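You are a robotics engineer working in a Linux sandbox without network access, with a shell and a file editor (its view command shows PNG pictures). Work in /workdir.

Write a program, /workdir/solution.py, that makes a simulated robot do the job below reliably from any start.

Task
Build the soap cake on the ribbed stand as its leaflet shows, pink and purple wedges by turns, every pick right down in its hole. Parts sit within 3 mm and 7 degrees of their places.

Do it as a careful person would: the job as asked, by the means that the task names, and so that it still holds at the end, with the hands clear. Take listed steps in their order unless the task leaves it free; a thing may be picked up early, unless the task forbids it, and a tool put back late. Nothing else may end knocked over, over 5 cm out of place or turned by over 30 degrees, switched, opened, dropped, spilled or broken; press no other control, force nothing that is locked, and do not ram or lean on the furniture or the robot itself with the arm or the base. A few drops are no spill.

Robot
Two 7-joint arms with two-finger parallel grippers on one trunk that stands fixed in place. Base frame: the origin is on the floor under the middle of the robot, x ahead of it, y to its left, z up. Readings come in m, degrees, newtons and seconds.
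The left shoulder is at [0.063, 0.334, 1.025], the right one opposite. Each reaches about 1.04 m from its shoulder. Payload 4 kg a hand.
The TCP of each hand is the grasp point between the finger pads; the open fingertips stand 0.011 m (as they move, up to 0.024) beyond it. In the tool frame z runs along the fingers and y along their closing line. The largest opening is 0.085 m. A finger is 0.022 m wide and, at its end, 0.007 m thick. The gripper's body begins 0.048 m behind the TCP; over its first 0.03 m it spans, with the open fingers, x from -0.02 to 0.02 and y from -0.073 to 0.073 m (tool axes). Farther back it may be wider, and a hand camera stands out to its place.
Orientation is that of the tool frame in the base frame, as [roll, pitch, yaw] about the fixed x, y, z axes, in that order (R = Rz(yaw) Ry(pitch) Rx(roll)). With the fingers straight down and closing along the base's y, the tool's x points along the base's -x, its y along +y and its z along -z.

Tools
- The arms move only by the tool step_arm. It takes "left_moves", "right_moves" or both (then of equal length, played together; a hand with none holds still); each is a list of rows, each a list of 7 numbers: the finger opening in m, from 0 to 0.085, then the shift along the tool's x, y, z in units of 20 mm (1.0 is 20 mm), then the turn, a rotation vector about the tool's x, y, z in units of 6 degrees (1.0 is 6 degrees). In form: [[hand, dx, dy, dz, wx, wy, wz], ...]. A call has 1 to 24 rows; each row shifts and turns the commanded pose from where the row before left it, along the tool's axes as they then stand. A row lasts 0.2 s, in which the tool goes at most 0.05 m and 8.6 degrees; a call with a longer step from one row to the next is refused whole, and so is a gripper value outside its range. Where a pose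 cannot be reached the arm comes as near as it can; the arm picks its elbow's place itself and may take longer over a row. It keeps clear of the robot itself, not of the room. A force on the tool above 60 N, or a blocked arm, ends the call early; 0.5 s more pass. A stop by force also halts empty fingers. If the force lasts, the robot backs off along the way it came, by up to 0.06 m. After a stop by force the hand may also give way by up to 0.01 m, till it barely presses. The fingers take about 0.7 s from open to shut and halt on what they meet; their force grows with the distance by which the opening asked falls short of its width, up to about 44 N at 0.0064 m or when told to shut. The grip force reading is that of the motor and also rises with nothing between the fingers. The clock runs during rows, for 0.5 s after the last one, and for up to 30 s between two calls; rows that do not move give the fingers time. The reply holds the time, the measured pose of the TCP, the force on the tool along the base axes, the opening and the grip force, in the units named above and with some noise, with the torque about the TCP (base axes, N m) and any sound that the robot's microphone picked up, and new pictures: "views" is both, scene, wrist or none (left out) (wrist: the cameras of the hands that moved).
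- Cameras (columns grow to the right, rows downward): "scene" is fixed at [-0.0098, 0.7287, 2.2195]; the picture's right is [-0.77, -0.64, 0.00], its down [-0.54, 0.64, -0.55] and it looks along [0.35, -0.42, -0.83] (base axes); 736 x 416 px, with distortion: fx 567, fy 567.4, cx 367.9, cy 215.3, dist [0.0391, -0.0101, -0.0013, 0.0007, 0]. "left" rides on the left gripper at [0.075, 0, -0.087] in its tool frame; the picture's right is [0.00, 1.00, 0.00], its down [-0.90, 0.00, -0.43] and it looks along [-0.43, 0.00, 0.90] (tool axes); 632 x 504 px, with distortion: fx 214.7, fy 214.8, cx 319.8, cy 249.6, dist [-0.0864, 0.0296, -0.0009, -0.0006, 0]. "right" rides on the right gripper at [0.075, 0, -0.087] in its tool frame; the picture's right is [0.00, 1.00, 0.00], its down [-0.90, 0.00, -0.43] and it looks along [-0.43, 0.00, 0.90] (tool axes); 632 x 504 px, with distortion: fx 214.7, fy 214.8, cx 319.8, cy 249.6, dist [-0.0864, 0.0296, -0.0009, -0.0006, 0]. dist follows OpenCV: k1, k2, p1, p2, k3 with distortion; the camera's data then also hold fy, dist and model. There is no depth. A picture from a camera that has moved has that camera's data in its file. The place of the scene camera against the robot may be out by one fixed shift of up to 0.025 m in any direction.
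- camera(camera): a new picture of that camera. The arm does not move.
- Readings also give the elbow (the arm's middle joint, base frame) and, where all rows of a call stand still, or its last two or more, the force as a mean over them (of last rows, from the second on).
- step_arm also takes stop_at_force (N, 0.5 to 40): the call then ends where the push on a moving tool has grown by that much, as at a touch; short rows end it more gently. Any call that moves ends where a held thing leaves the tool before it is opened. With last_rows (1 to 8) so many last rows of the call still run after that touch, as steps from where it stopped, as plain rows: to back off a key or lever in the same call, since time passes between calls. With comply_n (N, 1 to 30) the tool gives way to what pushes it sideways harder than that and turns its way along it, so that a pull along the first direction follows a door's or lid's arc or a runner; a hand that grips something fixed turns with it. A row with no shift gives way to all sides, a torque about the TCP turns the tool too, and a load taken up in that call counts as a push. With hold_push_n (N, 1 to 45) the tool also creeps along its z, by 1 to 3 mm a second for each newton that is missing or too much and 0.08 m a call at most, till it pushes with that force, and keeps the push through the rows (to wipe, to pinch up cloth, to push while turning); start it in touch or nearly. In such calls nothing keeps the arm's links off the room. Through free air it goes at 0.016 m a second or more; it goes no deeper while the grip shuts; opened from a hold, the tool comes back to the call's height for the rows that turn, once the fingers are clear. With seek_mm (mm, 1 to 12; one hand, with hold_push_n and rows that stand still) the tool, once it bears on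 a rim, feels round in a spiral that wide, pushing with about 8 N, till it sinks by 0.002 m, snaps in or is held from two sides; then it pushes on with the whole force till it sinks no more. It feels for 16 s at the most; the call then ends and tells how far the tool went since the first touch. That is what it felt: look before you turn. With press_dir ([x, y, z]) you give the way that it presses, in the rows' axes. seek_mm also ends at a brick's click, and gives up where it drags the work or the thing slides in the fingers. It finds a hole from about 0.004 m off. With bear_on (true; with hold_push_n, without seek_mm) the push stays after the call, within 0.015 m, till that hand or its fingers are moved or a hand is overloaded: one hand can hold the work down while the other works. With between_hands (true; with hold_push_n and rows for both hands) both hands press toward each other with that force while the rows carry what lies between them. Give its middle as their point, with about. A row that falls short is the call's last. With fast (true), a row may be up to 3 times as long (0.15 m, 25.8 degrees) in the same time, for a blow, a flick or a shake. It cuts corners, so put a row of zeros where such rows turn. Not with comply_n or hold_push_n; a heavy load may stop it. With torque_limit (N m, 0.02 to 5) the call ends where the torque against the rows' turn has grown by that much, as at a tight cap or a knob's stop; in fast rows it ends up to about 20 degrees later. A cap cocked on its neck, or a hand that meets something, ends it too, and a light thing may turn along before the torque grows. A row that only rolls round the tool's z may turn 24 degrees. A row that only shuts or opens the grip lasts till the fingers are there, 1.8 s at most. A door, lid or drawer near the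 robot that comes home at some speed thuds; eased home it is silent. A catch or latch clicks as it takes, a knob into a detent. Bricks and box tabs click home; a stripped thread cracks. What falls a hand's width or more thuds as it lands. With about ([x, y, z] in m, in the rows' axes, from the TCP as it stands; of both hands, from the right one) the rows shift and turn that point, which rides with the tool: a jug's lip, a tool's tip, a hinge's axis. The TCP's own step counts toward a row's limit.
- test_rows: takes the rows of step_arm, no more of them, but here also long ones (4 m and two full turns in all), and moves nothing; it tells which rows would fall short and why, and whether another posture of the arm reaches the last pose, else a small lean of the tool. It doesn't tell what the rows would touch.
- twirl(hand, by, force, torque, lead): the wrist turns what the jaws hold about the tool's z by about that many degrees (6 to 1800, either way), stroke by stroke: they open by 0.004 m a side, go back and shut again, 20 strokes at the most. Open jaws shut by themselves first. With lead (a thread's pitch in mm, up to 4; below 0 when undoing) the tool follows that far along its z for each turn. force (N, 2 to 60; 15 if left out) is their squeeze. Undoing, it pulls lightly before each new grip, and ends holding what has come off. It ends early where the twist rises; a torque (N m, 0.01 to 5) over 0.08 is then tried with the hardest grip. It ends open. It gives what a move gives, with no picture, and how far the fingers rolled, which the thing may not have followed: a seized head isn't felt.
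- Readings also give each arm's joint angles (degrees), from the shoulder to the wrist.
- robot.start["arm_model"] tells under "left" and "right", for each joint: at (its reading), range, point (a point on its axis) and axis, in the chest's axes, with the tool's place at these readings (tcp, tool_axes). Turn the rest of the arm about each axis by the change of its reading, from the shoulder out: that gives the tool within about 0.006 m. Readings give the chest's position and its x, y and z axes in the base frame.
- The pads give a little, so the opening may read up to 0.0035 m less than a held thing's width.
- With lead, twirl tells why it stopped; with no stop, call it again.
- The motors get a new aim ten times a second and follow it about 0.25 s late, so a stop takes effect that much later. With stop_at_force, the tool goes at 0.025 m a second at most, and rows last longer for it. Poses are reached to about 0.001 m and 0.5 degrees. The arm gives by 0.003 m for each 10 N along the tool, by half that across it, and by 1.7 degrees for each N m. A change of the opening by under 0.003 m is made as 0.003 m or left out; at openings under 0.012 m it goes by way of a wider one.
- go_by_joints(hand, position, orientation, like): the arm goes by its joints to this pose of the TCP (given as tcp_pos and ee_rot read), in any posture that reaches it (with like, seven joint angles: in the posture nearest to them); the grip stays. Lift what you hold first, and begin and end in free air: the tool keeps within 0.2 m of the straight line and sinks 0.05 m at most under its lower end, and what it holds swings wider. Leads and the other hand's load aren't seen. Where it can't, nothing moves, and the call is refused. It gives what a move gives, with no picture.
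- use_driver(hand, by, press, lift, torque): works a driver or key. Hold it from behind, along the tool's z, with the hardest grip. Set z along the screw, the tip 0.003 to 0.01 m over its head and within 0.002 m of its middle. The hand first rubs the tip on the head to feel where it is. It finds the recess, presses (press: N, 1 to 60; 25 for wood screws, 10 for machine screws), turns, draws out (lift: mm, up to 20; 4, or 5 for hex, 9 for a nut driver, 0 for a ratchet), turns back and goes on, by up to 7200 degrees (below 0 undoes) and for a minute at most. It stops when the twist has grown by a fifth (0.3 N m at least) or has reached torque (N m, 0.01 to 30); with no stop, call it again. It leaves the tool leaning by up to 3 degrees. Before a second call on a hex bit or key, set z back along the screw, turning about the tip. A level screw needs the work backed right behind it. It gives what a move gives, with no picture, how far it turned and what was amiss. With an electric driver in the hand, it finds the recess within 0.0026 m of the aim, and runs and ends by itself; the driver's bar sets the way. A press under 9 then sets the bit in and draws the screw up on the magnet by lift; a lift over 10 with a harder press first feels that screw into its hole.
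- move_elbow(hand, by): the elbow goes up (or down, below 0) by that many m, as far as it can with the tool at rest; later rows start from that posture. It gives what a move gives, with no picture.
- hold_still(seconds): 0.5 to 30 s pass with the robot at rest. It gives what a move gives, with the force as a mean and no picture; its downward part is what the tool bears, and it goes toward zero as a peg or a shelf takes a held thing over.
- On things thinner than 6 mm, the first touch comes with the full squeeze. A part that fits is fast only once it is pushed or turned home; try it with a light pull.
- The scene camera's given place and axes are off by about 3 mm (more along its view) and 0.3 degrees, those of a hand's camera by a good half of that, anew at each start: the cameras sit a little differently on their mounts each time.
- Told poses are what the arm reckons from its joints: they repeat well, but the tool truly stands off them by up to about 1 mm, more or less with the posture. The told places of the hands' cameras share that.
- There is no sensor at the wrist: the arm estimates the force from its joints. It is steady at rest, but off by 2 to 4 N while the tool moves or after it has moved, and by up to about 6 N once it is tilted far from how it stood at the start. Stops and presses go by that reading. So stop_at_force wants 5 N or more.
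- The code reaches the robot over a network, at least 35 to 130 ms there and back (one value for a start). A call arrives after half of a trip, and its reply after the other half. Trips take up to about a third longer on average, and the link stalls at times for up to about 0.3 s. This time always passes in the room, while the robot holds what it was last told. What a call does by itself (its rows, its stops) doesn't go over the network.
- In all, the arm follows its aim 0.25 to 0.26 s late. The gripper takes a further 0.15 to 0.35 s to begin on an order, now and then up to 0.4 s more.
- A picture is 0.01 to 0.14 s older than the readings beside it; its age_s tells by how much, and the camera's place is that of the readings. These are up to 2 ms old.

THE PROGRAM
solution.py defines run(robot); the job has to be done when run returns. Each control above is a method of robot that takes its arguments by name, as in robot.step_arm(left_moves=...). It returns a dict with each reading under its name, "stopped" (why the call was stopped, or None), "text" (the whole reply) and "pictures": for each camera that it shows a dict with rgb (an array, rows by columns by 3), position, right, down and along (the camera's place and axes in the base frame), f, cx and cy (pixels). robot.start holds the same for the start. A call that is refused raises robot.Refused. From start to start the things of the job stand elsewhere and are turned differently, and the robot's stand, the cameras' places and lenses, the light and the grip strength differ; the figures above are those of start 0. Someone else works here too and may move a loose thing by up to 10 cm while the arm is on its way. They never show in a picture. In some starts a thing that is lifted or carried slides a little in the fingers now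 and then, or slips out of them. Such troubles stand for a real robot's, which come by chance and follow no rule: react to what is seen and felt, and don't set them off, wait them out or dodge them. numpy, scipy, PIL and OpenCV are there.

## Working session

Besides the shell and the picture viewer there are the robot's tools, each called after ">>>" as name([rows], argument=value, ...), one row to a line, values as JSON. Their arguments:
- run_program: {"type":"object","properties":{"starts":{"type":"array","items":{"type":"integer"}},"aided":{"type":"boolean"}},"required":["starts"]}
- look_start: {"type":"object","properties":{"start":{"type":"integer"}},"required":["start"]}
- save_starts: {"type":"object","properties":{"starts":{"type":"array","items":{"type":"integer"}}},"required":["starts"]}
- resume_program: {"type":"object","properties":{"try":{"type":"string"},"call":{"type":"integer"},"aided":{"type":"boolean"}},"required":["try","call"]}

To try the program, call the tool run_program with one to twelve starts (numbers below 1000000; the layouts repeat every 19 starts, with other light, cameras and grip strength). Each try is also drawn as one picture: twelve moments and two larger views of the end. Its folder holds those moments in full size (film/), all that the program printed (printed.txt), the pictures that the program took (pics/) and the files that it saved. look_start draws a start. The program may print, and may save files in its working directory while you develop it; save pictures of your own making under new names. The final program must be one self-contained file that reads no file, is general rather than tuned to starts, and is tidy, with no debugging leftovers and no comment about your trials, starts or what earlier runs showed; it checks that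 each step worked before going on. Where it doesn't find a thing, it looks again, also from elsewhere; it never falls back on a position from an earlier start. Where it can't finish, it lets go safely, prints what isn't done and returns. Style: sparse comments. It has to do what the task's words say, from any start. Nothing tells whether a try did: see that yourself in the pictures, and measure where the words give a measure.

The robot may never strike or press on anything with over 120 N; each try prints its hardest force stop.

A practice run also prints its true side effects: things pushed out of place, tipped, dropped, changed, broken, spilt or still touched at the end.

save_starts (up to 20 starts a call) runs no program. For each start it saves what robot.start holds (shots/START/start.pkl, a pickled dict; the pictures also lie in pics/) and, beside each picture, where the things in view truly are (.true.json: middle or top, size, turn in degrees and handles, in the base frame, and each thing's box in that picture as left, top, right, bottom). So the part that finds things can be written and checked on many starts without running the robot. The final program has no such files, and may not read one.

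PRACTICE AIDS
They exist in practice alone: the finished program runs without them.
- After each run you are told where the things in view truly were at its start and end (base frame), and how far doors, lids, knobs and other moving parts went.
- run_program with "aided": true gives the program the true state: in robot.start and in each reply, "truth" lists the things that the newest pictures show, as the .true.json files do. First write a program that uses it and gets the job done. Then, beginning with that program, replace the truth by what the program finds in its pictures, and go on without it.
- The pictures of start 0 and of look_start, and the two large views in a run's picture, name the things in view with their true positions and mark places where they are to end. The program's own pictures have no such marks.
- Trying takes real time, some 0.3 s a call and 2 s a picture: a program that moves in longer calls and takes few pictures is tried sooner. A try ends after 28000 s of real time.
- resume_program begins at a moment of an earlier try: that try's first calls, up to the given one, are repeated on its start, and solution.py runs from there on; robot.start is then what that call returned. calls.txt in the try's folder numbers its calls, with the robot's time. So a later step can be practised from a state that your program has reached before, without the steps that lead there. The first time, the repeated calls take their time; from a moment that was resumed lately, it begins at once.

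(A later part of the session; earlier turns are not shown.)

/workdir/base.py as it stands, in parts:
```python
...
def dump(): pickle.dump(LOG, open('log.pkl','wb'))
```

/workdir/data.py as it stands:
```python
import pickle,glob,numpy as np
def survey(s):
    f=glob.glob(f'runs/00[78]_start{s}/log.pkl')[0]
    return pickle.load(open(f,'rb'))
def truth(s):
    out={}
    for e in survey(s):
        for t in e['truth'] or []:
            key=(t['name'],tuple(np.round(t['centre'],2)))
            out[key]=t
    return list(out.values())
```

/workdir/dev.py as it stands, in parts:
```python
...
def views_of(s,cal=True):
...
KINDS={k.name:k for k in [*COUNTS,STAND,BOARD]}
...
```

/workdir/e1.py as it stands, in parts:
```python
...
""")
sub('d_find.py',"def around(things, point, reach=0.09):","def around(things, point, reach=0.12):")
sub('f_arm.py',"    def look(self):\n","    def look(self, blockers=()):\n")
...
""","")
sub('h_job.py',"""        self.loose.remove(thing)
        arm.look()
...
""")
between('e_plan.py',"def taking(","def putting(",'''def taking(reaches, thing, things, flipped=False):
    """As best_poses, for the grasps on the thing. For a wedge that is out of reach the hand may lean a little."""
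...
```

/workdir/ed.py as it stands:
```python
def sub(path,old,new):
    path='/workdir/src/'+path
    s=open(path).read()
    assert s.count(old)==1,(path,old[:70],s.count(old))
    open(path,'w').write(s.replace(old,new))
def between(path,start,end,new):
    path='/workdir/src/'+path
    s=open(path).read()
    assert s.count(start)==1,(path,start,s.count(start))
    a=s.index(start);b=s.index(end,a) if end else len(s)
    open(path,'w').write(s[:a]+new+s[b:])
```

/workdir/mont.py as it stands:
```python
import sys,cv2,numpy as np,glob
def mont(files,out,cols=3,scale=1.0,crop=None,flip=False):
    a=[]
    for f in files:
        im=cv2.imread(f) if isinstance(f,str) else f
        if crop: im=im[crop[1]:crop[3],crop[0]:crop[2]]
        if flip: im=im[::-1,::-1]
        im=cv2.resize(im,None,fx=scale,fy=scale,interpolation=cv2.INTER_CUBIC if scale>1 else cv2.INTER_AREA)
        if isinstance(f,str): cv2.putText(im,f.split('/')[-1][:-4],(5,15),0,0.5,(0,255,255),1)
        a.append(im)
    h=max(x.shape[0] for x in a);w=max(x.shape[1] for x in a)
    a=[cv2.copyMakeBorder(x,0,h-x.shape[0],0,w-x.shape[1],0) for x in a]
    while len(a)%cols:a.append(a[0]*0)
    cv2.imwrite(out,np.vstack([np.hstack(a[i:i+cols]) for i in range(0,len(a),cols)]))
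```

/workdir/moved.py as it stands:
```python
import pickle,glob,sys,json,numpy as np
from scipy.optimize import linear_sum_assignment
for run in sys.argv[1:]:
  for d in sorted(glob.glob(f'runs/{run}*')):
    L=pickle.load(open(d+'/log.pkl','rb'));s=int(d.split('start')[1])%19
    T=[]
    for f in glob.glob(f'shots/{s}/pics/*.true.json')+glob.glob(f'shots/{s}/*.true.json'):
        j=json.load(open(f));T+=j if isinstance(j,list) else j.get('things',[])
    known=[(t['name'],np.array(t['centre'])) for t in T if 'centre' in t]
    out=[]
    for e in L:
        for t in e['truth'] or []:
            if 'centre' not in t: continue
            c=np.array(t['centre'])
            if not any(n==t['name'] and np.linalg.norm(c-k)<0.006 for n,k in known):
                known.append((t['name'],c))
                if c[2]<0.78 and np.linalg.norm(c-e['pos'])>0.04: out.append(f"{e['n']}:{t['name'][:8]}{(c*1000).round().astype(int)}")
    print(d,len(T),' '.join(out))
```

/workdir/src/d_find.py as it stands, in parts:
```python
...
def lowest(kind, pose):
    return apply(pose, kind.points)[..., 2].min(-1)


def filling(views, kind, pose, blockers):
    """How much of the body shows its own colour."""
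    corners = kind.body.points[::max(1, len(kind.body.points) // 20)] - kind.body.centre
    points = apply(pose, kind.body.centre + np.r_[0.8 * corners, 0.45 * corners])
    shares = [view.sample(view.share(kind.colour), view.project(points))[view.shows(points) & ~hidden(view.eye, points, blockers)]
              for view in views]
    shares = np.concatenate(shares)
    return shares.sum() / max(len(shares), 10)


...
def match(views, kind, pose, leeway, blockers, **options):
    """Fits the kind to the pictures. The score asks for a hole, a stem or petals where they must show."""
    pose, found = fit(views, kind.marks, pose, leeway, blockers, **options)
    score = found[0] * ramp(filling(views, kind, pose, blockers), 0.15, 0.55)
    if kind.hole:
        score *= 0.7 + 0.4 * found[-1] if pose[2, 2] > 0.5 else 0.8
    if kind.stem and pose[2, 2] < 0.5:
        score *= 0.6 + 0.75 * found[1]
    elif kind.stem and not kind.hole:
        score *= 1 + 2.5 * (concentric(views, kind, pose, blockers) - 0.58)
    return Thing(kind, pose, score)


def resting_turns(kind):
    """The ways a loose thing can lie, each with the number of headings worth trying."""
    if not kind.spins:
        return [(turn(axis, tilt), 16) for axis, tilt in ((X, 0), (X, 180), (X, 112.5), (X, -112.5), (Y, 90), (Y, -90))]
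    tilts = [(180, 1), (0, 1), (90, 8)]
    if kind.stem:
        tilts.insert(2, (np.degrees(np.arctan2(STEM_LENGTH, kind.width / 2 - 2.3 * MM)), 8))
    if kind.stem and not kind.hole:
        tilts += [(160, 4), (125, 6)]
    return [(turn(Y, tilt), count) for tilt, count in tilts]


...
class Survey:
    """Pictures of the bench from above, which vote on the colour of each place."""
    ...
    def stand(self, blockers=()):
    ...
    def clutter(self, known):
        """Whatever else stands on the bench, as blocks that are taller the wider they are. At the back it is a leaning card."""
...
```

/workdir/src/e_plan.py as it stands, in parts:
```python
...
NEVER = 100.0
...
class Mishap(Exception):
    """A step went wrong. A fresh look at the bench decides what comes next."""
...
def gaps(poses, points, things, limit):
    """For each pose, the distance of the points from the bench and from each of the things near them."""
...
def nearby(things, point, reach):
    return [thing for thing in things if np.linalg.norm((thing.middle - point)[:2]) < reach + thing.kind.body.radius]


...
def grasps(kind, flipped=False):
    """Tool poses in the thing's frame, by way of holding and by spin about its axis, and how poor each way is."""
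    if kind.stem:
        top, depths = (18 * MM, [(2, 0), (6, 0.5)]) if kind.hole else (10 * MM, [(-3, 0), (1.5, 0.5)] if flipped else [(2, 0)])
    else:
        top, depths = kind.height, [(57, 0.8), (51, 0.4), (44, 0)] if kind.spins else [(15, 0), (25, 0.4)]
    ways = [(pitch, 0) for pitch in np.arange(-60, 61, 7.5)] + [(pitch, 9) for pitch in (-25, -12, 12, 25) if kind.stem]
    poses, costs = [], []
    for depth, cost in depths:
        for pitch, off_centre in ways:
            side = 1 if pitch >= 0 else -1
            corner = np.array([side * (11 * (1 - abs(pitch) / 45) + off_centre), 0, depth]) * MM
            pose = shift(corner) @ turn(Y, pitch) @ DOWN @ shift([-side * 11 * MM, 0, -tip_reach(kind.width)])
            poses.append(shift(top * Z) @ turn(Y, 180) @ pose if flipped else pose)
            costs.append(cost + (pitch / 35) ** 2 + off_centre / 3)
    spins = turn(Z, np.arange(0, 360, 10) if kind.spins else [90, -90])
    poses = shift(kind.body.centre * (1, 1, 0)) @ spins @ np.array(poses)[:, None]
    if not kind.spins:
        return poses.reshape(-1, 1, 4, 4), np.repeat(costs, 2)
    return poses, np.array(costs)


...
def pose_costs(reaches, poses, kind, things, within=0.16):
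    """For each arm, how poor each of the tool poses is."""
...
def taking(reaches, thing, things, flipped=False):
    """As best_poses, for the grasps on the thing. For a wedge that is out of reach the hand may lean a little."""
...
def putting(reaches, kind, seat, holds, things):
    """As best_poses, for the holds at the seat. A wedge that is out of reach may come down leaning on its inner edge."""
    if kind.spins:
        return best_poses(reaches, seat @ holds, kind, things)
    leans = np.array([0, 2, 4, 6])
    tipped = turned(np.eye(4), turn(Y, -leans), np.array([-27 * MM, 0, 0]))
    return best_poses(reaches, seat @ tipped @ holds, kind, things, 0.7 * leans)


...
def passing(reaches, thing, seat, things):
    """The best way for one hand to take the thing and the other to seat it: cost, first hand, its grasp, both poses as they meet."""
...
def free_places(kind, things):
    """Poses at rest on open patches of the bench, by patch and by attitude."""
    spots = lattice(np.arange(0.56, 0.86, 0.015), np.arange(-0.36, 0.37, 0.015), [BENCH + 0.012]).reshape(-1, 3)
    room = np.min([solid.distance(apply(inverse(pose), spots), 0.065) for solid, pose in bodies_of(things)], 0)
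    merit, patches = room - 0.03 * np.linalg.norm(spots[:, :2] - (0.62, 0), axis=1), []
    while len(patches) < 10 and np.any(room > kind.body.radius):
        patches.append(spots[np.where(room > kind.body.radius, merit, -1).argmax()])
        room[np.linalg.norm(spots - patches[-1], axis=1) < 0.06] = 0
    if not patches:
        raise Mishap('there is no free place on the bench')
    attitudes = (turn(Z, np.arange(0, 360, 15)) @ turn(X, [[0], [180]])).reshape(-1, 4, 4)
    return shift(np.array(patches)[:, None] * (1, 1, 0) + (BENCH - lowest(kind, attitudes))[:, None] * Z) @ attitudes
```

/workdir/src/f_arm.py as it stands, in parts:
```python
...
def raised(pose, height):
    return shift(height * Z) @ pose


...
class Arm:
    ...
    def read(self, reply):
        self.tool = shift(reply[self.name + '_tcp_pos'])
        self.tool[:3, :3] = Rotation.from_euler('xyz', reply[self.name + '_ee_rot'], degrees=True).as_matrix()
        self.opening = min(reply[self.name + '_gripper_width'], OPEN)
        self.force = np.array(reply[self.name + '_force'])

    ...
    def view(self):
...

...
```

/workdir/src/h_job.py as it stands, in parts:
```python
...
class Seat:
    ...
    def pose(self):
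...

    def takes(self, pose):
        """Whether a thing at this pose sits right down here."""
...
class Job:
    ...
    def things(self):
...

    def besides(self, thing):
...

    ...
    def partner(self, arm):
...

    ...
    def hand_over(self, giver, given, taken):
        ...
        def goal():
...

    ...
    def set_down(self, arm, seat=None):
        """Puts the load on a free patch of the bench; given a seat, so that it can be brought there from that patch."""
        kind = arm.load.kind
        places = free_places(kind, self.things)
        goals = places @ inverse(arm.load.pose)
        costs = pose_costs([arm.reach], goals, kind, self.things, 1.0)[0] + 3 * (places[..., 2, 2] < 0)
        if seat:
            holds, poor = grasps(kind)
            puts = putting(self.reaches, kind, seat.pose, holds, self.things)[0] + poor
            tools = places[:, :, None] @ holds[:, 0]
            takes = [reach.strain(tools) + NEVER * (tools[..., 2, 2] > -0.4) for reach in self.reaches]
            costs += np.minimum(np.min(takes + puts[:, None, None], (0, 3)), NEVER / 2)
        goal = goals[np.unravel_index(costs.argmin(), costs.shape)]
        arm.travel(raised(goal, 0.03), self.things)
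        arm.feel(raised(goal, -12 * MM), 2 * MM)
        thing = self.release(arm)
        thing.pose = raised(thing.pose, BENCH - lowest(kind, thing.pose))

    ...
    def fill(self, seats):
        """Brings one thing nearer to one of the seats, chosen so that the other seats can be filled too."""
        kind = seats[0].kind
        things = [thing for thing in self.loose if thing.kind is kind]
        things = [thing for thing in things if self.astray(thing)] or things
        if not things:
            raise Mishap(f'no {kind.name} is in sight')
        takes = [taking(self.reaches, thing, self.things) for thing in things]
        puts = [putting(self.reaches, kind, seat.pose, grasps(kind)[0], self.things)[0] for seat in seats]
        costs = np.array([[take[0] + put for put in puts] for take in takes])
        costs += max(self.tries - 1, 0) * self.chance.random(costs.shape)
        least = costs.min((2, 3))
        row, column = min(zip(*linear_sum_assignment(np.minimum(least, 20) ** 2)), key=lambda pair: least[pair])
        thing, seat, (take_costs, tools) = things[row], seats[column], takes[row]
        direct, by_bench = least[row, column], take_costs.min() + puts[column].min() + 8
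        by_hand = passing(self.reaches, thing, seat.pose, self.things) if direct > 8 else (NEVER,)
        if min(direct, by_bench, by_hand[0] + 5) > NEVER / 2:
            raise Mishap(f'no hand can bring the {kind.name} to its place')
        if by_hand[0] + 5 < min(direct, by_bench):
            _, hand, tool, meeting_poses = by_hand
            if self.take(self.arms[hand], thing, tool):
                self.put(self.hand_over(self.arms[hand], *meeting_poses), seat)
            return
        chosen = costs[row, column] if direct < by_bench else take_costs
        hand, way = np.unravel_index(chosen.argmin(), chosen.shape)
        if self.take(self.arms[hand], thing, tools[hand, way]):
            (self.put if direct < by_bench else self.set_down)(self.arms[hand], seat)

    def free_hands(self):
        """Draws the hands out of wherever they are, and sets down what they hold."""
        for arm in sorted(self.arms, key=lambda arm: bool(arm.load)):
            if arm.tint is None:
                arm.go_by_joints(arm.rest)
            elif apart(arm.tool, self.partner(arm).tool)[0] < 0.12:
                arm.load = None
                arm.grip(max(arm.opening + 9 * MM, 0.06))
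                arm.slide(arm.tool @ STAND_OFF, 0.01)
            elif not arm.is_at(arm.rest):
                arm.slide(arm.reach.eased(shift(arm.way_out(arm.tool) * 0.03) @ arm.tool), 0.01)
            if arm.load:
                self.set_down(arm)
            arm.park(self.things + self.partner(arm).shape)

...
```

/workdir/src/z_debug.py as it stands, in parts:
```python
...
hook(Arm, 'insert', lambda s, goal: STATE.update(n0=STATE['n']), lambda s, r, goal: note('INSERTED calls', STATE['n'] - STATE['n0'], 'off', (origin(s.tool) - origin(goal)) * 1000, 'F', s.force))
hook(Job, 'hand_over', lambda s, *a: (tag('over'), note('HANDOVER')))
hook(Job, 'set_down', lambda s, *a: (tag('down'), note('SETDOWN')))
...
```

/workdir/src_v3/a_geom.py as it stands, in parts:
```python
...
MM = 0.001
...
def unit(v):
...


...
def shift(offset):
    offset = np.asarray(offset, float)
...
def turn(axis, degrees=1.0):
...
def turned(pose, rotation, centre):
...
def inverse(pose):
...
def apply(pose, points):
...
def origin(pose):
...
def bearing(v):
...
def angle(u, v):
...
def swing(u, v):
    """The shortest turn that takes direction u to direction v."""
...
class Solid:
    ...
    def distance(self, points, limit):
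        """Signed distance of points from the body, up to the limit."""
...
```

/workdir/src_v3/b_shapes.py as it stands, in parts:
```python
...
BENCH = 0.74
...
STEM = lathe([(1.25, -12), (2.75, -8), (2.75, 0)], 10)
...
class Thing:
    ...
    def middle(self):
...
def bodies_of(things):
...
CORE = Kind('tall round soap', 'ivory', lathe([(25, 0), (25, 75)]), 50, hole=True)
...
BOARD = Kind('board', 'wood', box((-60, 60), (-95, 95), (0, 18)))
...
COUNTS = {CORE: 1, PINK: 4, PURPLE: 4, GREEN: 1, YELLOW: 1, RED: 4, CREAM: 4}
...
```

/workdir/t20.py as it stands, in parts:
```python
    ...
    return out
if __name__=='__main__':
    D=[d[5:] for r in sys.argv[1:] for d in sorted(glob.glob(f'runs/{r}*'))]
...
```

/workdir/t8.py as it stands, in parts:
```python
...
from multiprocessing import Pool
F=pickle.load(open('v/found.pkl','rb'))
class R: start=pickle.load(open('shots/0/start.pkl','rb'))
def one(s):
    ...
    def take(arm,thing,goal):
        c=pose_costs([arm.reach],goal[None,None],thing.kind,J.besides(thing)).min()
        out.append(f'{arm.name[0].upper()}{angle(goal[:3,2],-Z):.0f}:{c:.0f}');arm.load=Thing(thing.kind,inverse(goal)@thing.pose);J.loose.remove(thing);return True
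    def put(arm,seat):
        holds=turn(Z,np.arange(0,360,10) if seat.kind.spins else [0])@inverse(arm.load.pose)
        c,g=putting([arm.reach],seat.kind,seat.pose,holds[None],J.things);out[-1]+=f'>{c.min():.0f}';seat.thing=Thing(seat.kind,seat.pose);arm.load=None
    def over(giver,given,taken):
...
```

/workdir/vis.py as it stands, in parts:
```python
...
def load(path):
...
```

View /workdir/v/a.png

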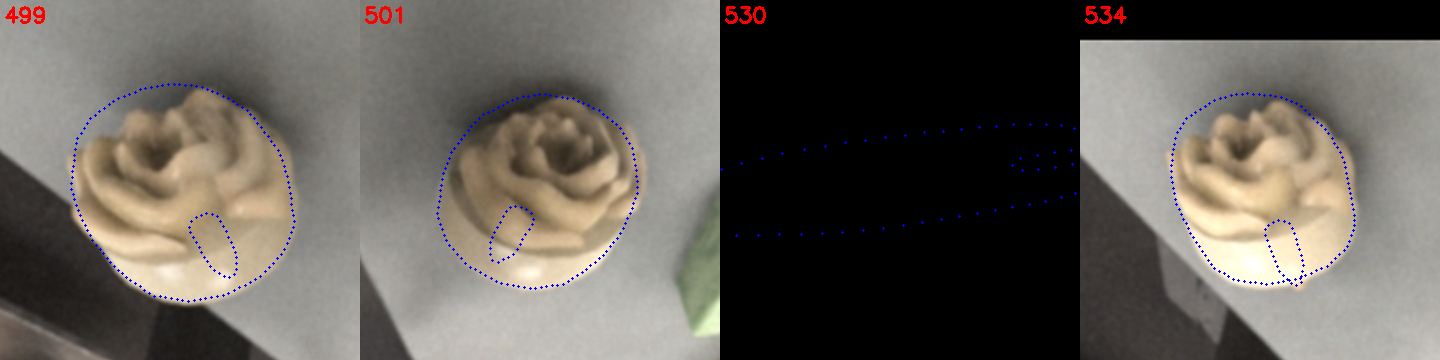

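```bash
cd /workdir && export OMP_NUM_THREADS=1 OPENBLAS_NUM_THREADS=1 && python - <<'E'
from ed import *
sub('d_find.py',"""    if kind.stem and pose[2, 2] < 0.5:
""","""    head_on = sum(unit(view.eye - origin(pose)) @ pose[:3, 2] for view in views) > 0.4 * len(views)
    if kind.stem and pose[2, 2] < 0.5 and not head_on:
""")
sub('d_find.py',"    shares = np.concatenate(shares)\n","    shares = np.concatenate([[], *shares])\n")
E
./mk.sh; python t20.py 012 013 014 | grep -v "180, 180"; python moved.py 014 | cut -c1-200; cat > t21.py <<'E'
from dev import *
from multiprocessing import Pool
F=pickle.load(open('v/found.pkl','rb'))
class R: start=pickle.load(open('shots/0/start.pkl','rb'))
def one(s):
    cv2.setNumThreads(1);rng=np.random.default_rng(s+100);res=[]
    known=[Thing(KINDS[n],p,sc) for n,p,sc in F[s]];clutter=Survey(views_of(s)).clutter(known)
    for trial in range(int(sys.argv[1])):
        J=Job(R);J.stand.thing=known[0];J.loose=[Thing(t.kind,t.pose) for t in known if t.kind in COUNTS]
        J.others=[t for t in known if t.kind is BOARD]+clutter
        n=rng.integers(19)
        step=[st for st in J.steps if J.seats[n] in st][0]
        for seat in J.seats[:n]:
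            c=[t for t in J.loose if t.kind is seat.kind];J.loose.remove(c[rng.integers(len(c))]);seat.thing=Thing(seat.kind,seat.pose)
        k=J.seats[n].kind;c=[t for t in J.loose if t.kind is k];t=c[rng.integers(len(c))]
        for _ in range(200):
            d=rng.uniform(0.03,0.1)*apply(turn(Z,rng.uniform(0,360)),X)
            rests=resting_turns(k);rest=rests[rng.choice([1,2,2,2,3,0] if k.stem else [0] if not k.spins else [1,1,1,1,2])][0]
            p=shift((BENCH-lowest(k,rest))*Z)@turn(Z,rng.uniform(0,360))@rest;p=shift((t.middle+d-apply(p,k.body.centre))*(1,1,0))@p
            if 0.48<p[0,3]<0.92 and gaps(raised(p,0.01)[None],np.r_[k.points,k.points-0.01*p[2,:3]],J.besides(t),0.02)[1:].min(initial=1)>4*MM and min(sol.distance(apply(inverse(q),apply(p,k.body.centre)[None]),1.)[0] for sol,q in bodies_of(J.besides(t)))>k.width/2: break
        t.pose=p;out=[];worst=[0]
        def take(arm,thing,goal):
            c=pose_costs([arm.reach],goal[None,None],thing.kind,J.besides(thing)).min();worst.append(c)
            out.append(f'{arm.name[0].upper()}{angle(goal[:3,2],-Z):.0f}:{c:.0f}');arm.load=Thing(thing.kind,inverse(goal)@thing.pose);J.loose.remove(thing);return True
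        def put(arm,seat):
            holds=turn(Z,np.arange(0,360,10) if seat.kind.spins else [0])@inverse(arm.load.pose)
            c,g=putting([arm.reach],seat.kind,seat.pose,holds[None],J.things);out[-1]+=f'>{c.min():.0f}';worst.append(c.min());seat.thing=Thing(seat.kind,seat.pose);arm.load=None
        def over(giver,given,taken):
            x=J.partner(giver);out.append('over');x.load=Thing(giver.load.kind,inverse(taken)@given@giver.load.pose);giver.load=None;return x
        J.take,J.put,J.hand_over=take,put,over
        for a in J.arms:
            a.travel=lambda g,t,a=a:None
            a.feel=lambda g,st,a=a:setattr(a,'tool',raised(g,12*MM)) or out.append('down')
            a.let_go=lambda k,a=a:setattr(a,'load',None)
        desc=f'{s} n{n} {k.name} {t.middle.round(3)} tilt {angle(p[:3,2],Z):.0f} stand {np.linalg.norm((t.middle-known[0].middle)[:2]):.3f}'
        for _ in range(8):
            seats=[x for x in step if not x.thing]
            if not seats: break
            try: J.fill(seats)
            except Mishap as m: out.append(str(m));worst.append(200);break
        else: worst.append(150)
        res.append((max(worst),desc+' '+' '.join(out)))
    return res
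if __name__=='__main__':
    with Pool(2) as p: Q=sum(p.map(one,range(19),1),[])
    print(len(Q),[sum(q[0]>x for q in Q) for x in(10,15,25,100)])
    for q in Q:
        if q[0]>12: print(q[1])
E
time python t21.py 16
```

```text
1602 solution.py
175 [0.     0.1034 0.634  0.82  ]
('012_start1', '381', 'cream peony', 180, None, None)
('012_start1', '452', 'cream peony', 180, None, None)
('012_start3', '497', 'cream peony', 90, 90, np.float64(0.5))
('012_start3', '530', 'cream peony', 90, 90, np.float64(0.47))
('012_start3', '563', 'red peony', 0, None, None)
('013_start6', '553', 'red peony', 0, None, None)
('013_start9', '573', 'red peony', 0, None, None)
('014_start27', '444', 'red peony', 0, None, None)
runs/014_start27 48 281:cream so[771 315 752]
runs/014_start29 48 18:tall rou[543  72 777] 64:pink soa[560 375 763] 673:cream so[562   0 752]
runs/014_start31 48 32:tall rou[520 -74 777] 274:purple s[ 563 -150  763]
runs/014_start33 48 
runs/014_start34 48 34:pink soa[511 382 763] 190:pink soa[558 106 763] 542:tall rou[514  18 777]
runs/014_start35 48 44:tall rou[517  65 777] 75:fluted g[693 217 761]
runs/014_start37 48 
runs/014_start38 48 216:purple s[560 129 763] 246:purple s[558 355 763] 334:purple s[565 370 763]
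runs/014_start4 48 119:pink soa[558 184 763] 238:purple s[588  14 763] 256:purple s[ 596 -328  763]
304 [np.int64(16), np.int64(15), np.int64(13), np.int64(8)]
4 n15 red peony [ 0.837 -0.213  0.756] tilt 90 stand 0.161 no hand can bring the red peony to its place
5 n12 red peony [ 0.768 -0.185  0.756] tilt 90 stand 0.215 R7:0>1 R15:0>1 R15:0>1 R30:29>2
6 n13 red peony [ 0.878 -0.218  0.756] tilt 90 stand 0.299 R15:0>1 R7:1>1 no hand can bring the red peony to its place
7 n12 red peony [ 0.777 -0.05   0.749] tilt 180 stand 0.109 R7:0>1 R26:0>1 R48:0>1 no hand can bring the red peony to its place
8 n11 cream peony [0.784 0.251 0.756] tilt 90 stand 0.299 L30:33 over>1
9 n11 cream peony [0.798 0.101 0.757] tilt 41 stand 0.174 R30:41>1
10 n8 cream peony [0.783 0.34  0.756] tilt 90 stand 0.290 L8:0>1 L15:0>1 L7:1>1 L31:25>1
11 n9 cream peony [0.758 0.393 0.756] tilt 90 stand 0.285 L8:0>1 L8:1>1 L30:23 over>1
11 n7 purple wedge [0.574 0.069 0.762] tilt 0 stand 0.125 no hand can bring the purple wedge to its place
13 n3 pink wedge [0.554 0.467 0.762] tilt 0 stand 0.471 L15:35>0
13 n17 fluted green soap [0.77  0.106 0.761] tilt 90 stand 0.120 no hand can bring the fluted green soap to its place
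15 n11 cream peony [0.772 0.151 0.756] tilt 90 stand 0.158 L31:27 over>1
15 n18 big yellow peony [ 0.768 -0.129  0.762] tilt 90 stand 0.164 R39:13>1
15 n3 pink wedge [0.577 0.044 0.762] tilt 0 stand 0.117 no hand can bring the pink wedge to its place
15 n12 red peony [ 0.57  -0.353  0.756] tilt 90 stand 0.388 R23:0>1 R7:1>1 R4:0>1 no hand can bring the red peony to its place
17 n18 big yellow peony [0.805 0.018 0.761] tilt 31 stand 0.117 no hand can bring the big yellow peony to its place
real	2m50.675s
user	5m23.526s
sys	0m3.261s
```

```bash
cd /workdir && export OMP_NUM_THREADS=1 OPENBLAS_NUM_THREADS=1 && grep -n "head_on" src/d_find.py && python - <<'E'
from ed import *
sub('e_plan.py',"if kind.spins else [(15, 0), (25, 0.4)]","if kind.spins else [(15, 0), (25, 0.4), (36, 5)]")
sub('e_plan.py',"ways = [(pitch, 0) for pitch in np.arange(-60, 61, 7.5)] + [(pitch, 9) for pitch in (-25, -12, 12, 25) if kind.stem]",
"""ways = [(pitch, 0) for pitch in (*np.arange(-60, 61, 7.5), -75, 75, -90, 90)]
    ways += [(pitch, 9) for pitch in (-25, -12, 12, 25) if kind.stem]""")
sub('e_plan.py',"    attitudes = (turn(Z, np.arange(0, 360, 15)) @ turn(X, [[0], [180]])).reshape(-1, 4, 4)\n",
"""    rests = np.array([rest for rest, _ in resting_turns(kind)[:4]])
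    attitudes = (turn(Z, np.arange(0, 360, 15))[:, None, None] @ rests[:, None] @ turn(Z, [0, 180])).reshape(-1, 4, 4)
""")
sub('h_job.py',"""    if not kind.spins:
        pose = turned(pose, swing(pose[:3, 0], Y * pose[1, 0]), middle)
""","""    if kind.spins:
        pose = pose @ turn(Z, bearing(pose[1, :3]) - 90)
    else:
        pose = turned(pose, swing(pose[:3, 0], Y * pose[1, 0]), middle)
""")
sub('h_job.py',"[0] + 3 * (places[..., 2, 2] < 0)","[0] + 2 * (1 - places[..., 2, 2])")
between('h_job.py',"        thing, seat, (take_costs, tools) = things[row]","    def free_hands(",'''        self.bring(things[row], seats[column], takes[row], puts[column], costs[row, column])

    def bring(self, thing, seat, takes, puts, costs):
        """Takes the thing to the seat with one hand, or by way of the other hand, or first to a better place on the bench."""
        (take_costs, tools), by_hand, by_bench = takes, (NEVER,), NEVER
        if costs.min() > 8:
            by_hand = passing(self.reaches, thing, seat.pose, self.things)
            any_costs, any_tools = np.concatenate([takes, taking(self.reaches, thing, self.things, True)], 1)
        pass

''') if 0 else None
sub('h_job.py',"""        direct, by_bench = least[row, column], take_costs.min() + puts[column].min() + 8
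        by_hand = passing(self.reaches, thing, seat.pose, self.things) if direct > 8 else (NEVER,)
""","""        direct, by_hand = least[row, column], (NEVER,)
        if direct > 8:
            by_hand = passing(self.reaches, thing, seat.pose, self.things)
            flipped_costs, flipped_tools = taking(self.reaches, thing, self.things, True)
            take_costs, tools = np.hstack([take_costs, flipped_costs + 8]), np.hstack([tools, flipped_tools])
        by_bench = take_costs.min() + puts[column].min() + 8
""")
E
./mk.sh; sed -i 's/arm.load=Thing(thing.kind,inverse(goal)@thing.pose)/arm.load=Thing(thing.kind,squeezed(thing.kind,inverse(goal)@thing.pose))/' t21.py t8.py; time python t21.py 16
```

```text
47:    head_on = sum(unit(view.eye - origin(pose)) @ pose[:3, 2] for view in views) > 0.4 * len(views)
48:    if kind.stem and pose[2, 2] < 0.5 and not head_on:
1610 solution.py
304 [np.int64(11), np.int64(8), np.int64(8), np.int64(4)]
4 n15 red peony [ 0.837 -0.213  0.756] tilt 90 stand 0.161 R20:27 down R19:0>1
6 n13 red peony [ 0.878 -0.218  0.756] tilt 90 stand 0.299 R15:0>1 R7:1>1 R20:28 down L16:0>1
7 n12 red peony [ 0.777 -0.05   0.749] tilt 180 stand 0.109 R7:0>1 R26:0>1 R48:0>1 no hand can bring the red peony to its place
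9 n11 cream peony [0.798 0.101 0.757] tilt 41 stand 0.174 R30:41>1
11 n7 purple wedge [0.574 0.069 0.762] tilt 0 stand 0.125 no hand can bring the purple wedge to its place
15 n18 big yellow peony [ 0.768 -0.129  0.762] tilt 90 stand 0.164 R39:13>1
15 n3 pink wedge [0.577 0.044 0.762] tilt 0 stand 0.117 no hand can bring the pink wedge to its place
15 n12 red peony [ 0.57  -0.353  0.756] tilt 90 stand 0.388 R23:0>1 R7:1>1 R4:0>1 no hand can bring the red peony to its place
17 n18 big yellow peony [0.805 0.018 0.761] tilt 31 stand 0.117 R59:35 down L24:0>1
real	3m15.376s
user	6m18.590s
sys	0m2.277s
```

```bash
cd /workdir && export OMP_NUM_THREADS=1 OPENBLAS_NUM_THREADS=1 && sed -n '/    def fill/,/    def free_hands/p' src/h_job.py && python - <<'E'
s=open('t21.py').read()
s=s.replace("t.pose=p;out=[];worst=[0]","t.pose=p;out=[];worst=[0];scene=[(x.kind.name,x.pose,x.kind.body.points,x is t) for x in J.things]")
s=s.replace("res.append((max(worst),desc+' '+' '.join(out)))","res.append((max(worst),desc+' '+' '.join(out),scene))")
s=s.replace("    for q in Q:\n","    pickle.dump([q for q in Q if q[0]>12],open('v/t21.pkl','wb'))\n    for q in Q:\n")
open('t21.py','w').write(s)
E
python t21.py 16 > /dev/null; cat > t22.py <<'E'
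from dev import *
Q=pickle.load(open('v/t21.pkl','rb'));ims=[]
for w,desc,scene in Q:
    t=[x for x in scene if x[3]][0];c=origin(t[1]);im=np.full((300,300,3),255,np.uint8)
    px=lambda P:np.c_[150-(P[:,1]-c[1])*1000,150-(P[:,0]-c[0])*1000].astype(np.int32)
    for n,p,P,me in scene:
        col=(0,0,255) if me else (200,120,0) if n=='stand' else (0,150,200) if n=='board' else (0,0,0) if n in('clutter','card') else (0,150,0)
        cv2.polylines(im,[cv2.convexHull(px(apply(p,P)))],True,col,1)
        if me and KINDS[n].stem: cv2.polylines(im,[cv2.convexHull(px(apply(p,STEM.points)))],True,col,1)
    cv2.putText(im,desc[:22]+f' {w:.0f}',(2,14),0,0.45,(0,0,0),1);cv2.rectangle(im,(0,0),(299,299),(128,128,128));ims.append(im)
ims+=[0*ims[0]]*(-len(ims)%5)
cv2.imwrite('v/a.png',np.vstack([np.hstack(ims[i:i+5]) for i in range(0,len(ims),5)]))
E
python t22.py
```

```text
    def fill(self, seats):
        """Brings one thing nearer to one of the seats, chosen so that the other seats can be filled too."""
        kind = seats[0].kind
        things = [thing for thing in self.loose if thing.kind is kind]
        things = [thing for thing in things if self.astray(thing)] or things
        if not things:
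            raise Mishap(f'no {kind.name} is in sight')
        takes = [taking(self.reaches, thing, self.things) for thing in things]
        puts = [putting(self.reaches, kind, seat.pose, grasps(kind)[0], self.things)[0] for seat in seats]
        costs = np.array([[take[0] + put for put in puts] for take in takes])
        costs += max(self.tries - 1, 0) * self.chance.random(costs.shape)
        least = costs.min((2, 3))
        row, column = min(zip(*linear_sum_assignment(np.minimum(least, 20) ** 2)), key=lambda pair: least[pair])
        thing, seat, (take_costs, tools) = things[row], seats[column], takes[row]
        direct, by_hand = least[row, column], (NEVER,)
        if direct > 8:
            by_hand = passing(self.reaches, thing, seat.pose, self.things)
            flipped_costs, flipped_tools = taking(self.reaches, thing, self.things, True)
            take_costs, tools = np.hstack([take_costs, flipped_costs + 8]), np.hstack([tools, flipped_tools])
        by_bench = take_costs.min() + puts[column].min() + 8
        if min(direct, by_bench, by_hand[0] + 5) > NEVER / 2:
            raise Mishap(f'no hand can bring the {kind.name} to its place')
        if by_hand[0] + 5 < min(direct, by_bench):
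            _, hand, tool, meeting_poses = by_hand
            if self.take(self.arms[hand], thing, tool):
                self.put(self.hand_over(self.arms[hand], *meeting_poses), seat)
            return
        chosen = costs[row, column] if direct < by_bench else take_costs
        hand, way = np.unravel_index(chosen.argmin(), chosen.shape)
        if self.take(self.arms[hand], thing, tools[hand, way]):
            (self.put if direct < by_bench else self.set_down)(self.arms[hand], seat)

    def free_hands(self):
```

View /workdir/v/a.png

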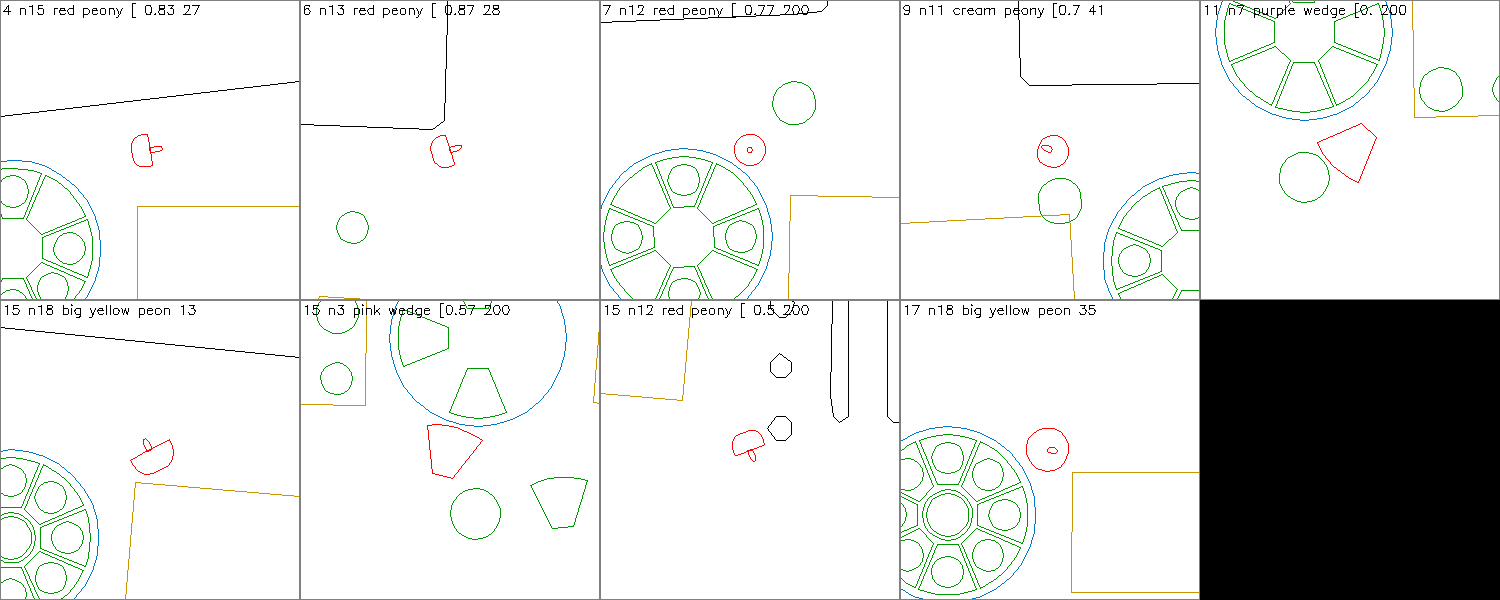

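```bash
cd /workdir && export OMP_NUM_THREADS=1 OPENBLAS_NUM_THREADS=1 && python - <<'E'
from ed import *
sub('e_plan.py',"for pitch in (-25, -12, 12, 25) if kind.stem]","for pitch in (-25, -12, 12, 25) if kind is not CORE]")
between('h_job.py',"        thing, seat, (take_costs, tools) = things[row]","    def free_hands(",'''        if least[row, column] < 8:
            self.carry(things[row], costs[row, column], takes[row][1], self.put, seats[column])
        else:
            self.detour(things[row], takes[row], costs[row, column], puts[column].min(), seats[column])

    def carry(self, thing, costs, tools, deliver, seat=None):
        hand, way = np.unravel_index(costs.argmin(), costs.shape)
        if self.take(self.arms[hand], thing, tools[hand, way]):
            deliver(self.arms[hand], seat)

    def detour(self, thing, takes, direct, put_cost, seat):
        """For a thing that lies awkwardly: weighs the direct way against a change of hands, of place, or of what lies next to it."""
        flipped = taking(self.reaches, thing, self.things, True)
        costs, tools = np.hstack([takes[0], flipped[0] + 8]), np.hstack([takes[1], flipped[1]])
        by_hand, *passage = passing(self.reaches, thing, seat.pose, self.things)
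        plans = [(direct.min(), self.carry, thing, direct, tools, self.put, seat),
                 (by_hand + 5, self.pass_on, thing, *passage, seat),
                 (costs.min() + put_cost + 8, self.carry, thing, costs, tools, self.set_down, seat)]
        for other in nearby([other for other in self.loose if other is not thing], thing.middle, thing.kind.body.radius + 0.02):
            costs, tools = taking(self.reaches, other, self.things)
            plans.append((costs.min() + 25, self.carry, other, costs, tools, self.set_down))
        cost, action, *arguments = min(plans, key=lambda plan: plan[0])
        if cost > NEVER / 2:
            raise Mishap(f'no hand can bring the {thing.kind.name} to its place')
        action(*arguments)

    def pass_on(self, thing, hand, tool, meeting_poses, seat):
        if self.take(self.arms[hand], thing, tool):
            self.put(self.hand_over(self.arms[hand], *meeting_poses), seat)

''')
E
./mk.sh; time python t21.py 16; python t8.py 0 1 2 4 17 | cut -c1-260
```

```text
1621 solution.py
304 [np.int64(9), np.int64(6), np.int64(6), np.int64(3)]
4 n15 red peony [ 0.837 -0.213  0.756] tilt 90 stand 0.161 R20:27 down R19:0>1
6 n13 red peony [ 0.878 -0.218  0.756] tilt 90 stand 0.299 R15:0>1 R7:1>1 R20:28 down L16:0>1
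7 n12 red peony [ 0.777 -0.05   0.749] tilt 180 stand 0.109 R7:0>1 R26:0>1 R48:0>1 no hand can bring the red peony to its place
15 n18 big yellow peony [ 0.768 -0.129  0.762] tilt 90 stand 0.164 R39:13>1
15 n3 pink wedge [0.577 0.044 0.762] tilt 0 stand 0.117 L0:0 down L0:0 down L0:0 down L0:0 down L0:0 down L0:0 down L0:0 down L0:0 down
15 n12 red peony [ 0.57  -0.353  0.756] tilt 90 stand 0.388 R23:0>1 R7:1>1 R4:0>1 no hand can bring the red peony to its place
17 n18 big yellow peony [0.805 0.018 0.761] tilt 31 stand 0.117 R59:35 down L24:0>1
0: | L0:0>0 L0:0>0 L8:0>0 L22:0>0 | L0:0>1 R0:0>1 L0:0>1 R15:0>3 | L7:0>1 L23:0>1 L7:1>1 L7:1>1 | L15:0>1 R26:0>1 R22:0>1 R7:0>1 | L8:0>0 | L7:0>0 | R30:0>1 12s
1: | R0:0>0 R0:0>0 L7:0>0 R23:0>0 | R0:0>1 R0:0>1 R0:0>2 L7:0>2 | L6:1 [over [0.6  0.11 0.93] z [-0.1 -1.  -0. ] [-0.2  0.9 -0.4] strain 0.1 0.0]>1 L7:0>1 L22:0>1 L30:0>1 | R7:0>1 R15:0>1 R18:0>1 R7:1>1 | R7:0>0 | L15:0>0 | R15:0>1 15s
2: | R0:0>0 R7:0>0 R23:0>0 R30:0>4 | R0:0>1 R0:0>1 R7:0>3 L30:0>1 | L23:0>1 R15:1>1 R30:1>1 L7:0 [over [ 0.6  -0.19  0.93] z [-0.3 -0.9 -0.4] [ 0.2  1.  -0. ] strain 0.0 0.1]>1 | R7:0>1 R23:0>1 R7:1>1 R12:0>1 | R8:0>0 | R23:0>0 | R7:1>1 13s
4: | R8:0>0 R8:0>0 R15:0>0 R30:0>4 | R0:0>1 R0:0>1 R15:1>3 R15:0>6 | L23:0>1 L22:0>1 R22:1>1 L14:8>1 | R15:0>1 R7:1>1 R30:0>1 R8:1>1 | R8:0>0 | L30:0>0 | R8:0>1 18s
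17: | L0:0>0 L7:0>0 L15:0>0 L22:0>4 | L0:0>1 L0:0>1 L8:0>2 R30:0>1 | L26:0>1 L15:0>1 L18:0>1 L30:0>1 | R22:0>1 R11:0>1 L7:1>1 L15:1>1 | L8:0>0 | L8:1>0 | R30:0>1 9s
real	4m23.750s
user	8m26.375s
sys	0m3.419s
```

```bash
cd /workdir && export OMP_NUM_THREADS=1 OPENBLAS_NUM_THREADS=1 && python - <<'E'
from ed import *
sub('e_plan.py',"(25, 0.4), (36, 5)]","(25, 0.4), (36, 10)]")
sub('e_plan.py',"costs.append(cost + (pitch / 35) ** 2 + off_centre / 3)","costs.append(cost + (pitch / 35) ** 2 + off_centre / (3 if kind.stem else 1))")
sub('h_job.py',"""            plans.append((costs.min() + 25, self.carry, other, costs, tools, self.set_down))
""","""            then = taking(self.reaches, thing, self.besides(other))[0].min() + put_cost
            plans.append((costs.min() + then + 16, self.carry, other, costs, tools, self.set_down))
""")
E
./mk.sh; python t8.py 1 2 4 17 | cut -c1-260; timeout 500 python t21.py 16
```

```text
1622 solution.py
1: | R0:0>0 R0:0>0 L7:0>0 R23:0>0 | R0:0>1 R0:0>1 R0:0>2 L7:0>2 | L6:1 [over [0.6  0.11 0.93] z [-0.1 -1.  -0. ] [-0.2  0.9 -0.4] strain 0.1 0.0]>1 L7:0>1 L22:0>1 L30:0>1 | R7:0>1 R15:0>1 R18:0>1 R7:1>1 | R7:0>0 | L15:0>0 | R15:0>1 12s
2: | R0:0>0 R7:0>0 R23:0>0 R30:0>4 | R0:0>1 R0:0>1 R7:0>3 R15:0>6 | L23:0>1 R15:1>1 R30:1>1 L7:0 [over [ 0.6  -0.19  0.93] z [-0.3 -0.9 -0.4] [ 0.2  1.  -0. ] strain 0.0 0.1]>1 | R7:0>1 R23:0>1 R7:1>1 R12:0>1 | R8:0>0 | R23:0>0 | R7:1>1 10s
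4: | R8:0>0 R8:0>0 R15:0>0 R30:0>4 | R0:0>1 R0:0>1 R15:1>3 R15:0>6 | L23:0>1 L22:0>1 R22:1>1 L14:8>1 | R15:0>1 R7:1>1 R30:0>1 R8:1>1 | R8:0>0 | L30:0>0 | R8:0>1 14s
17: | L0:0>0 L7:0>0 L15:0>0 L22:0>4 | L0:0>1 L0:0>1 L8:0>2 R0:0 [down [0.59 0.   0.76]] L15:0>6 | L26:0>1 L15:0>1 L18:0>1 L30:0>1 | R22:0>1 R11:0>1 L7:1>1 L15:1>1 | L8:0>0 | L8:1>0 | R30:0>1 8s
304 [np.int64(9), np.int64(6), np.int64(6), np.int64(3)]
4 n15 red peony [ 0.837 -0.213  0.756] tilt 90 stand 0.161 R20:27 down R19:0>1
6 n13 red peony [ 0.878 -0.218  0.756] tilt 90 stand 0.299 R15:0>1 R7:1>1 R20:28 down L16:0>1
7 n12 red peony [ 0.777 -0.05   0.749] tilt 180 stand 0.109 R7:0>1 R26:0>1 R48:0>1 no hand can bring the red peony to its place
15 n18 big yellow peony [ 0.768 -0.129  0.762] tilt 90 stand 0.164 R39:13>1
15 n3 pink wedge [0.577 0.044 0.762] tilt 0 stand 0.117 no hand can bring the pink wedge to its place
15 n12 red peony [ 0.57  -0.353  0.756] tilt 90 stand 0.388 R23:0>1 R7:1>1 R4:0>1 no hand can bring the red peony to its place
17 n18 big yellow peony [0.805 0.018 0.761] tilt 31 stand 0.117 R59:35 down L24:0>1
```

```bash
cd /workdir && export OMP_NUM_THREADS=1 OPENBLAS_NUM_THREADS=1 && python - <<'E'
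from ed import *
sub('h_job.py',"puts[column].min(), seats[column])","np.min(puts[column] + grasps(kind)[1]), seats[column])")
E
./mk.sh; python t8.py | grep -E "down|over|no hand|^17" | cut -c1-260; sed -i "s/^hook(Job, 'hand_over'/hook(Job, 'detour', lambda s, *a: note('DETOUR'))\nhook(Job, 'hand_over'/" src/z_debug.py; ./mk.sh
```

```text
1622 solution.py
1: | R0:0>0 R0:0>0 L7:0>0 R23:0>0 | R0:0>1 R0:0>1 R0:0>2 L7:0>2 | L6:1 [over [0.6  0.11 0.93] z [-0.1 -1.  -0. ] [-0.2  0.9 -0.4] strain 0.1 0.0]>1 L7:0>1 L22:0>1 L30:0>1 | R7:0>1 R15:0>1 R18:0>1 R7:1>1 | R7:0>0 | L15:0>0 | R15:0>1 13s
2: | R0:0>0 R7:0>0 R23:0>0 R30:0>4 | R0:0>1 R0:0>1 R7:0>3 R15:0>6 | L23:0>1 R15:1>1 R30:1>1 L7:0 [over [ 0.6  -0.19  0.93] z [-0.3 -0.9 -0.4] [ 0.2  1.  -0. ] strain 0.0 0.1]>1 | R7:0>1 R23:0>1 R7:1>1 R12:0>1 | R8:0>0 | R23:0>0 | R7:1>1 12s
17: | L0:0>0 L7:0>0 L15:0>0 L22:0>4 | L0:0>1 L0:0>1 L8:0>2 R23:0>8 | L26:0>1 L15:0>1 L18:0>1 L30:0>1 | R22:0>1 R11:0>1 L7:1>1 L15:1>1 | L8:0>0 | L8:1>0 | R30:0>1 7s
1623 solution.py
```

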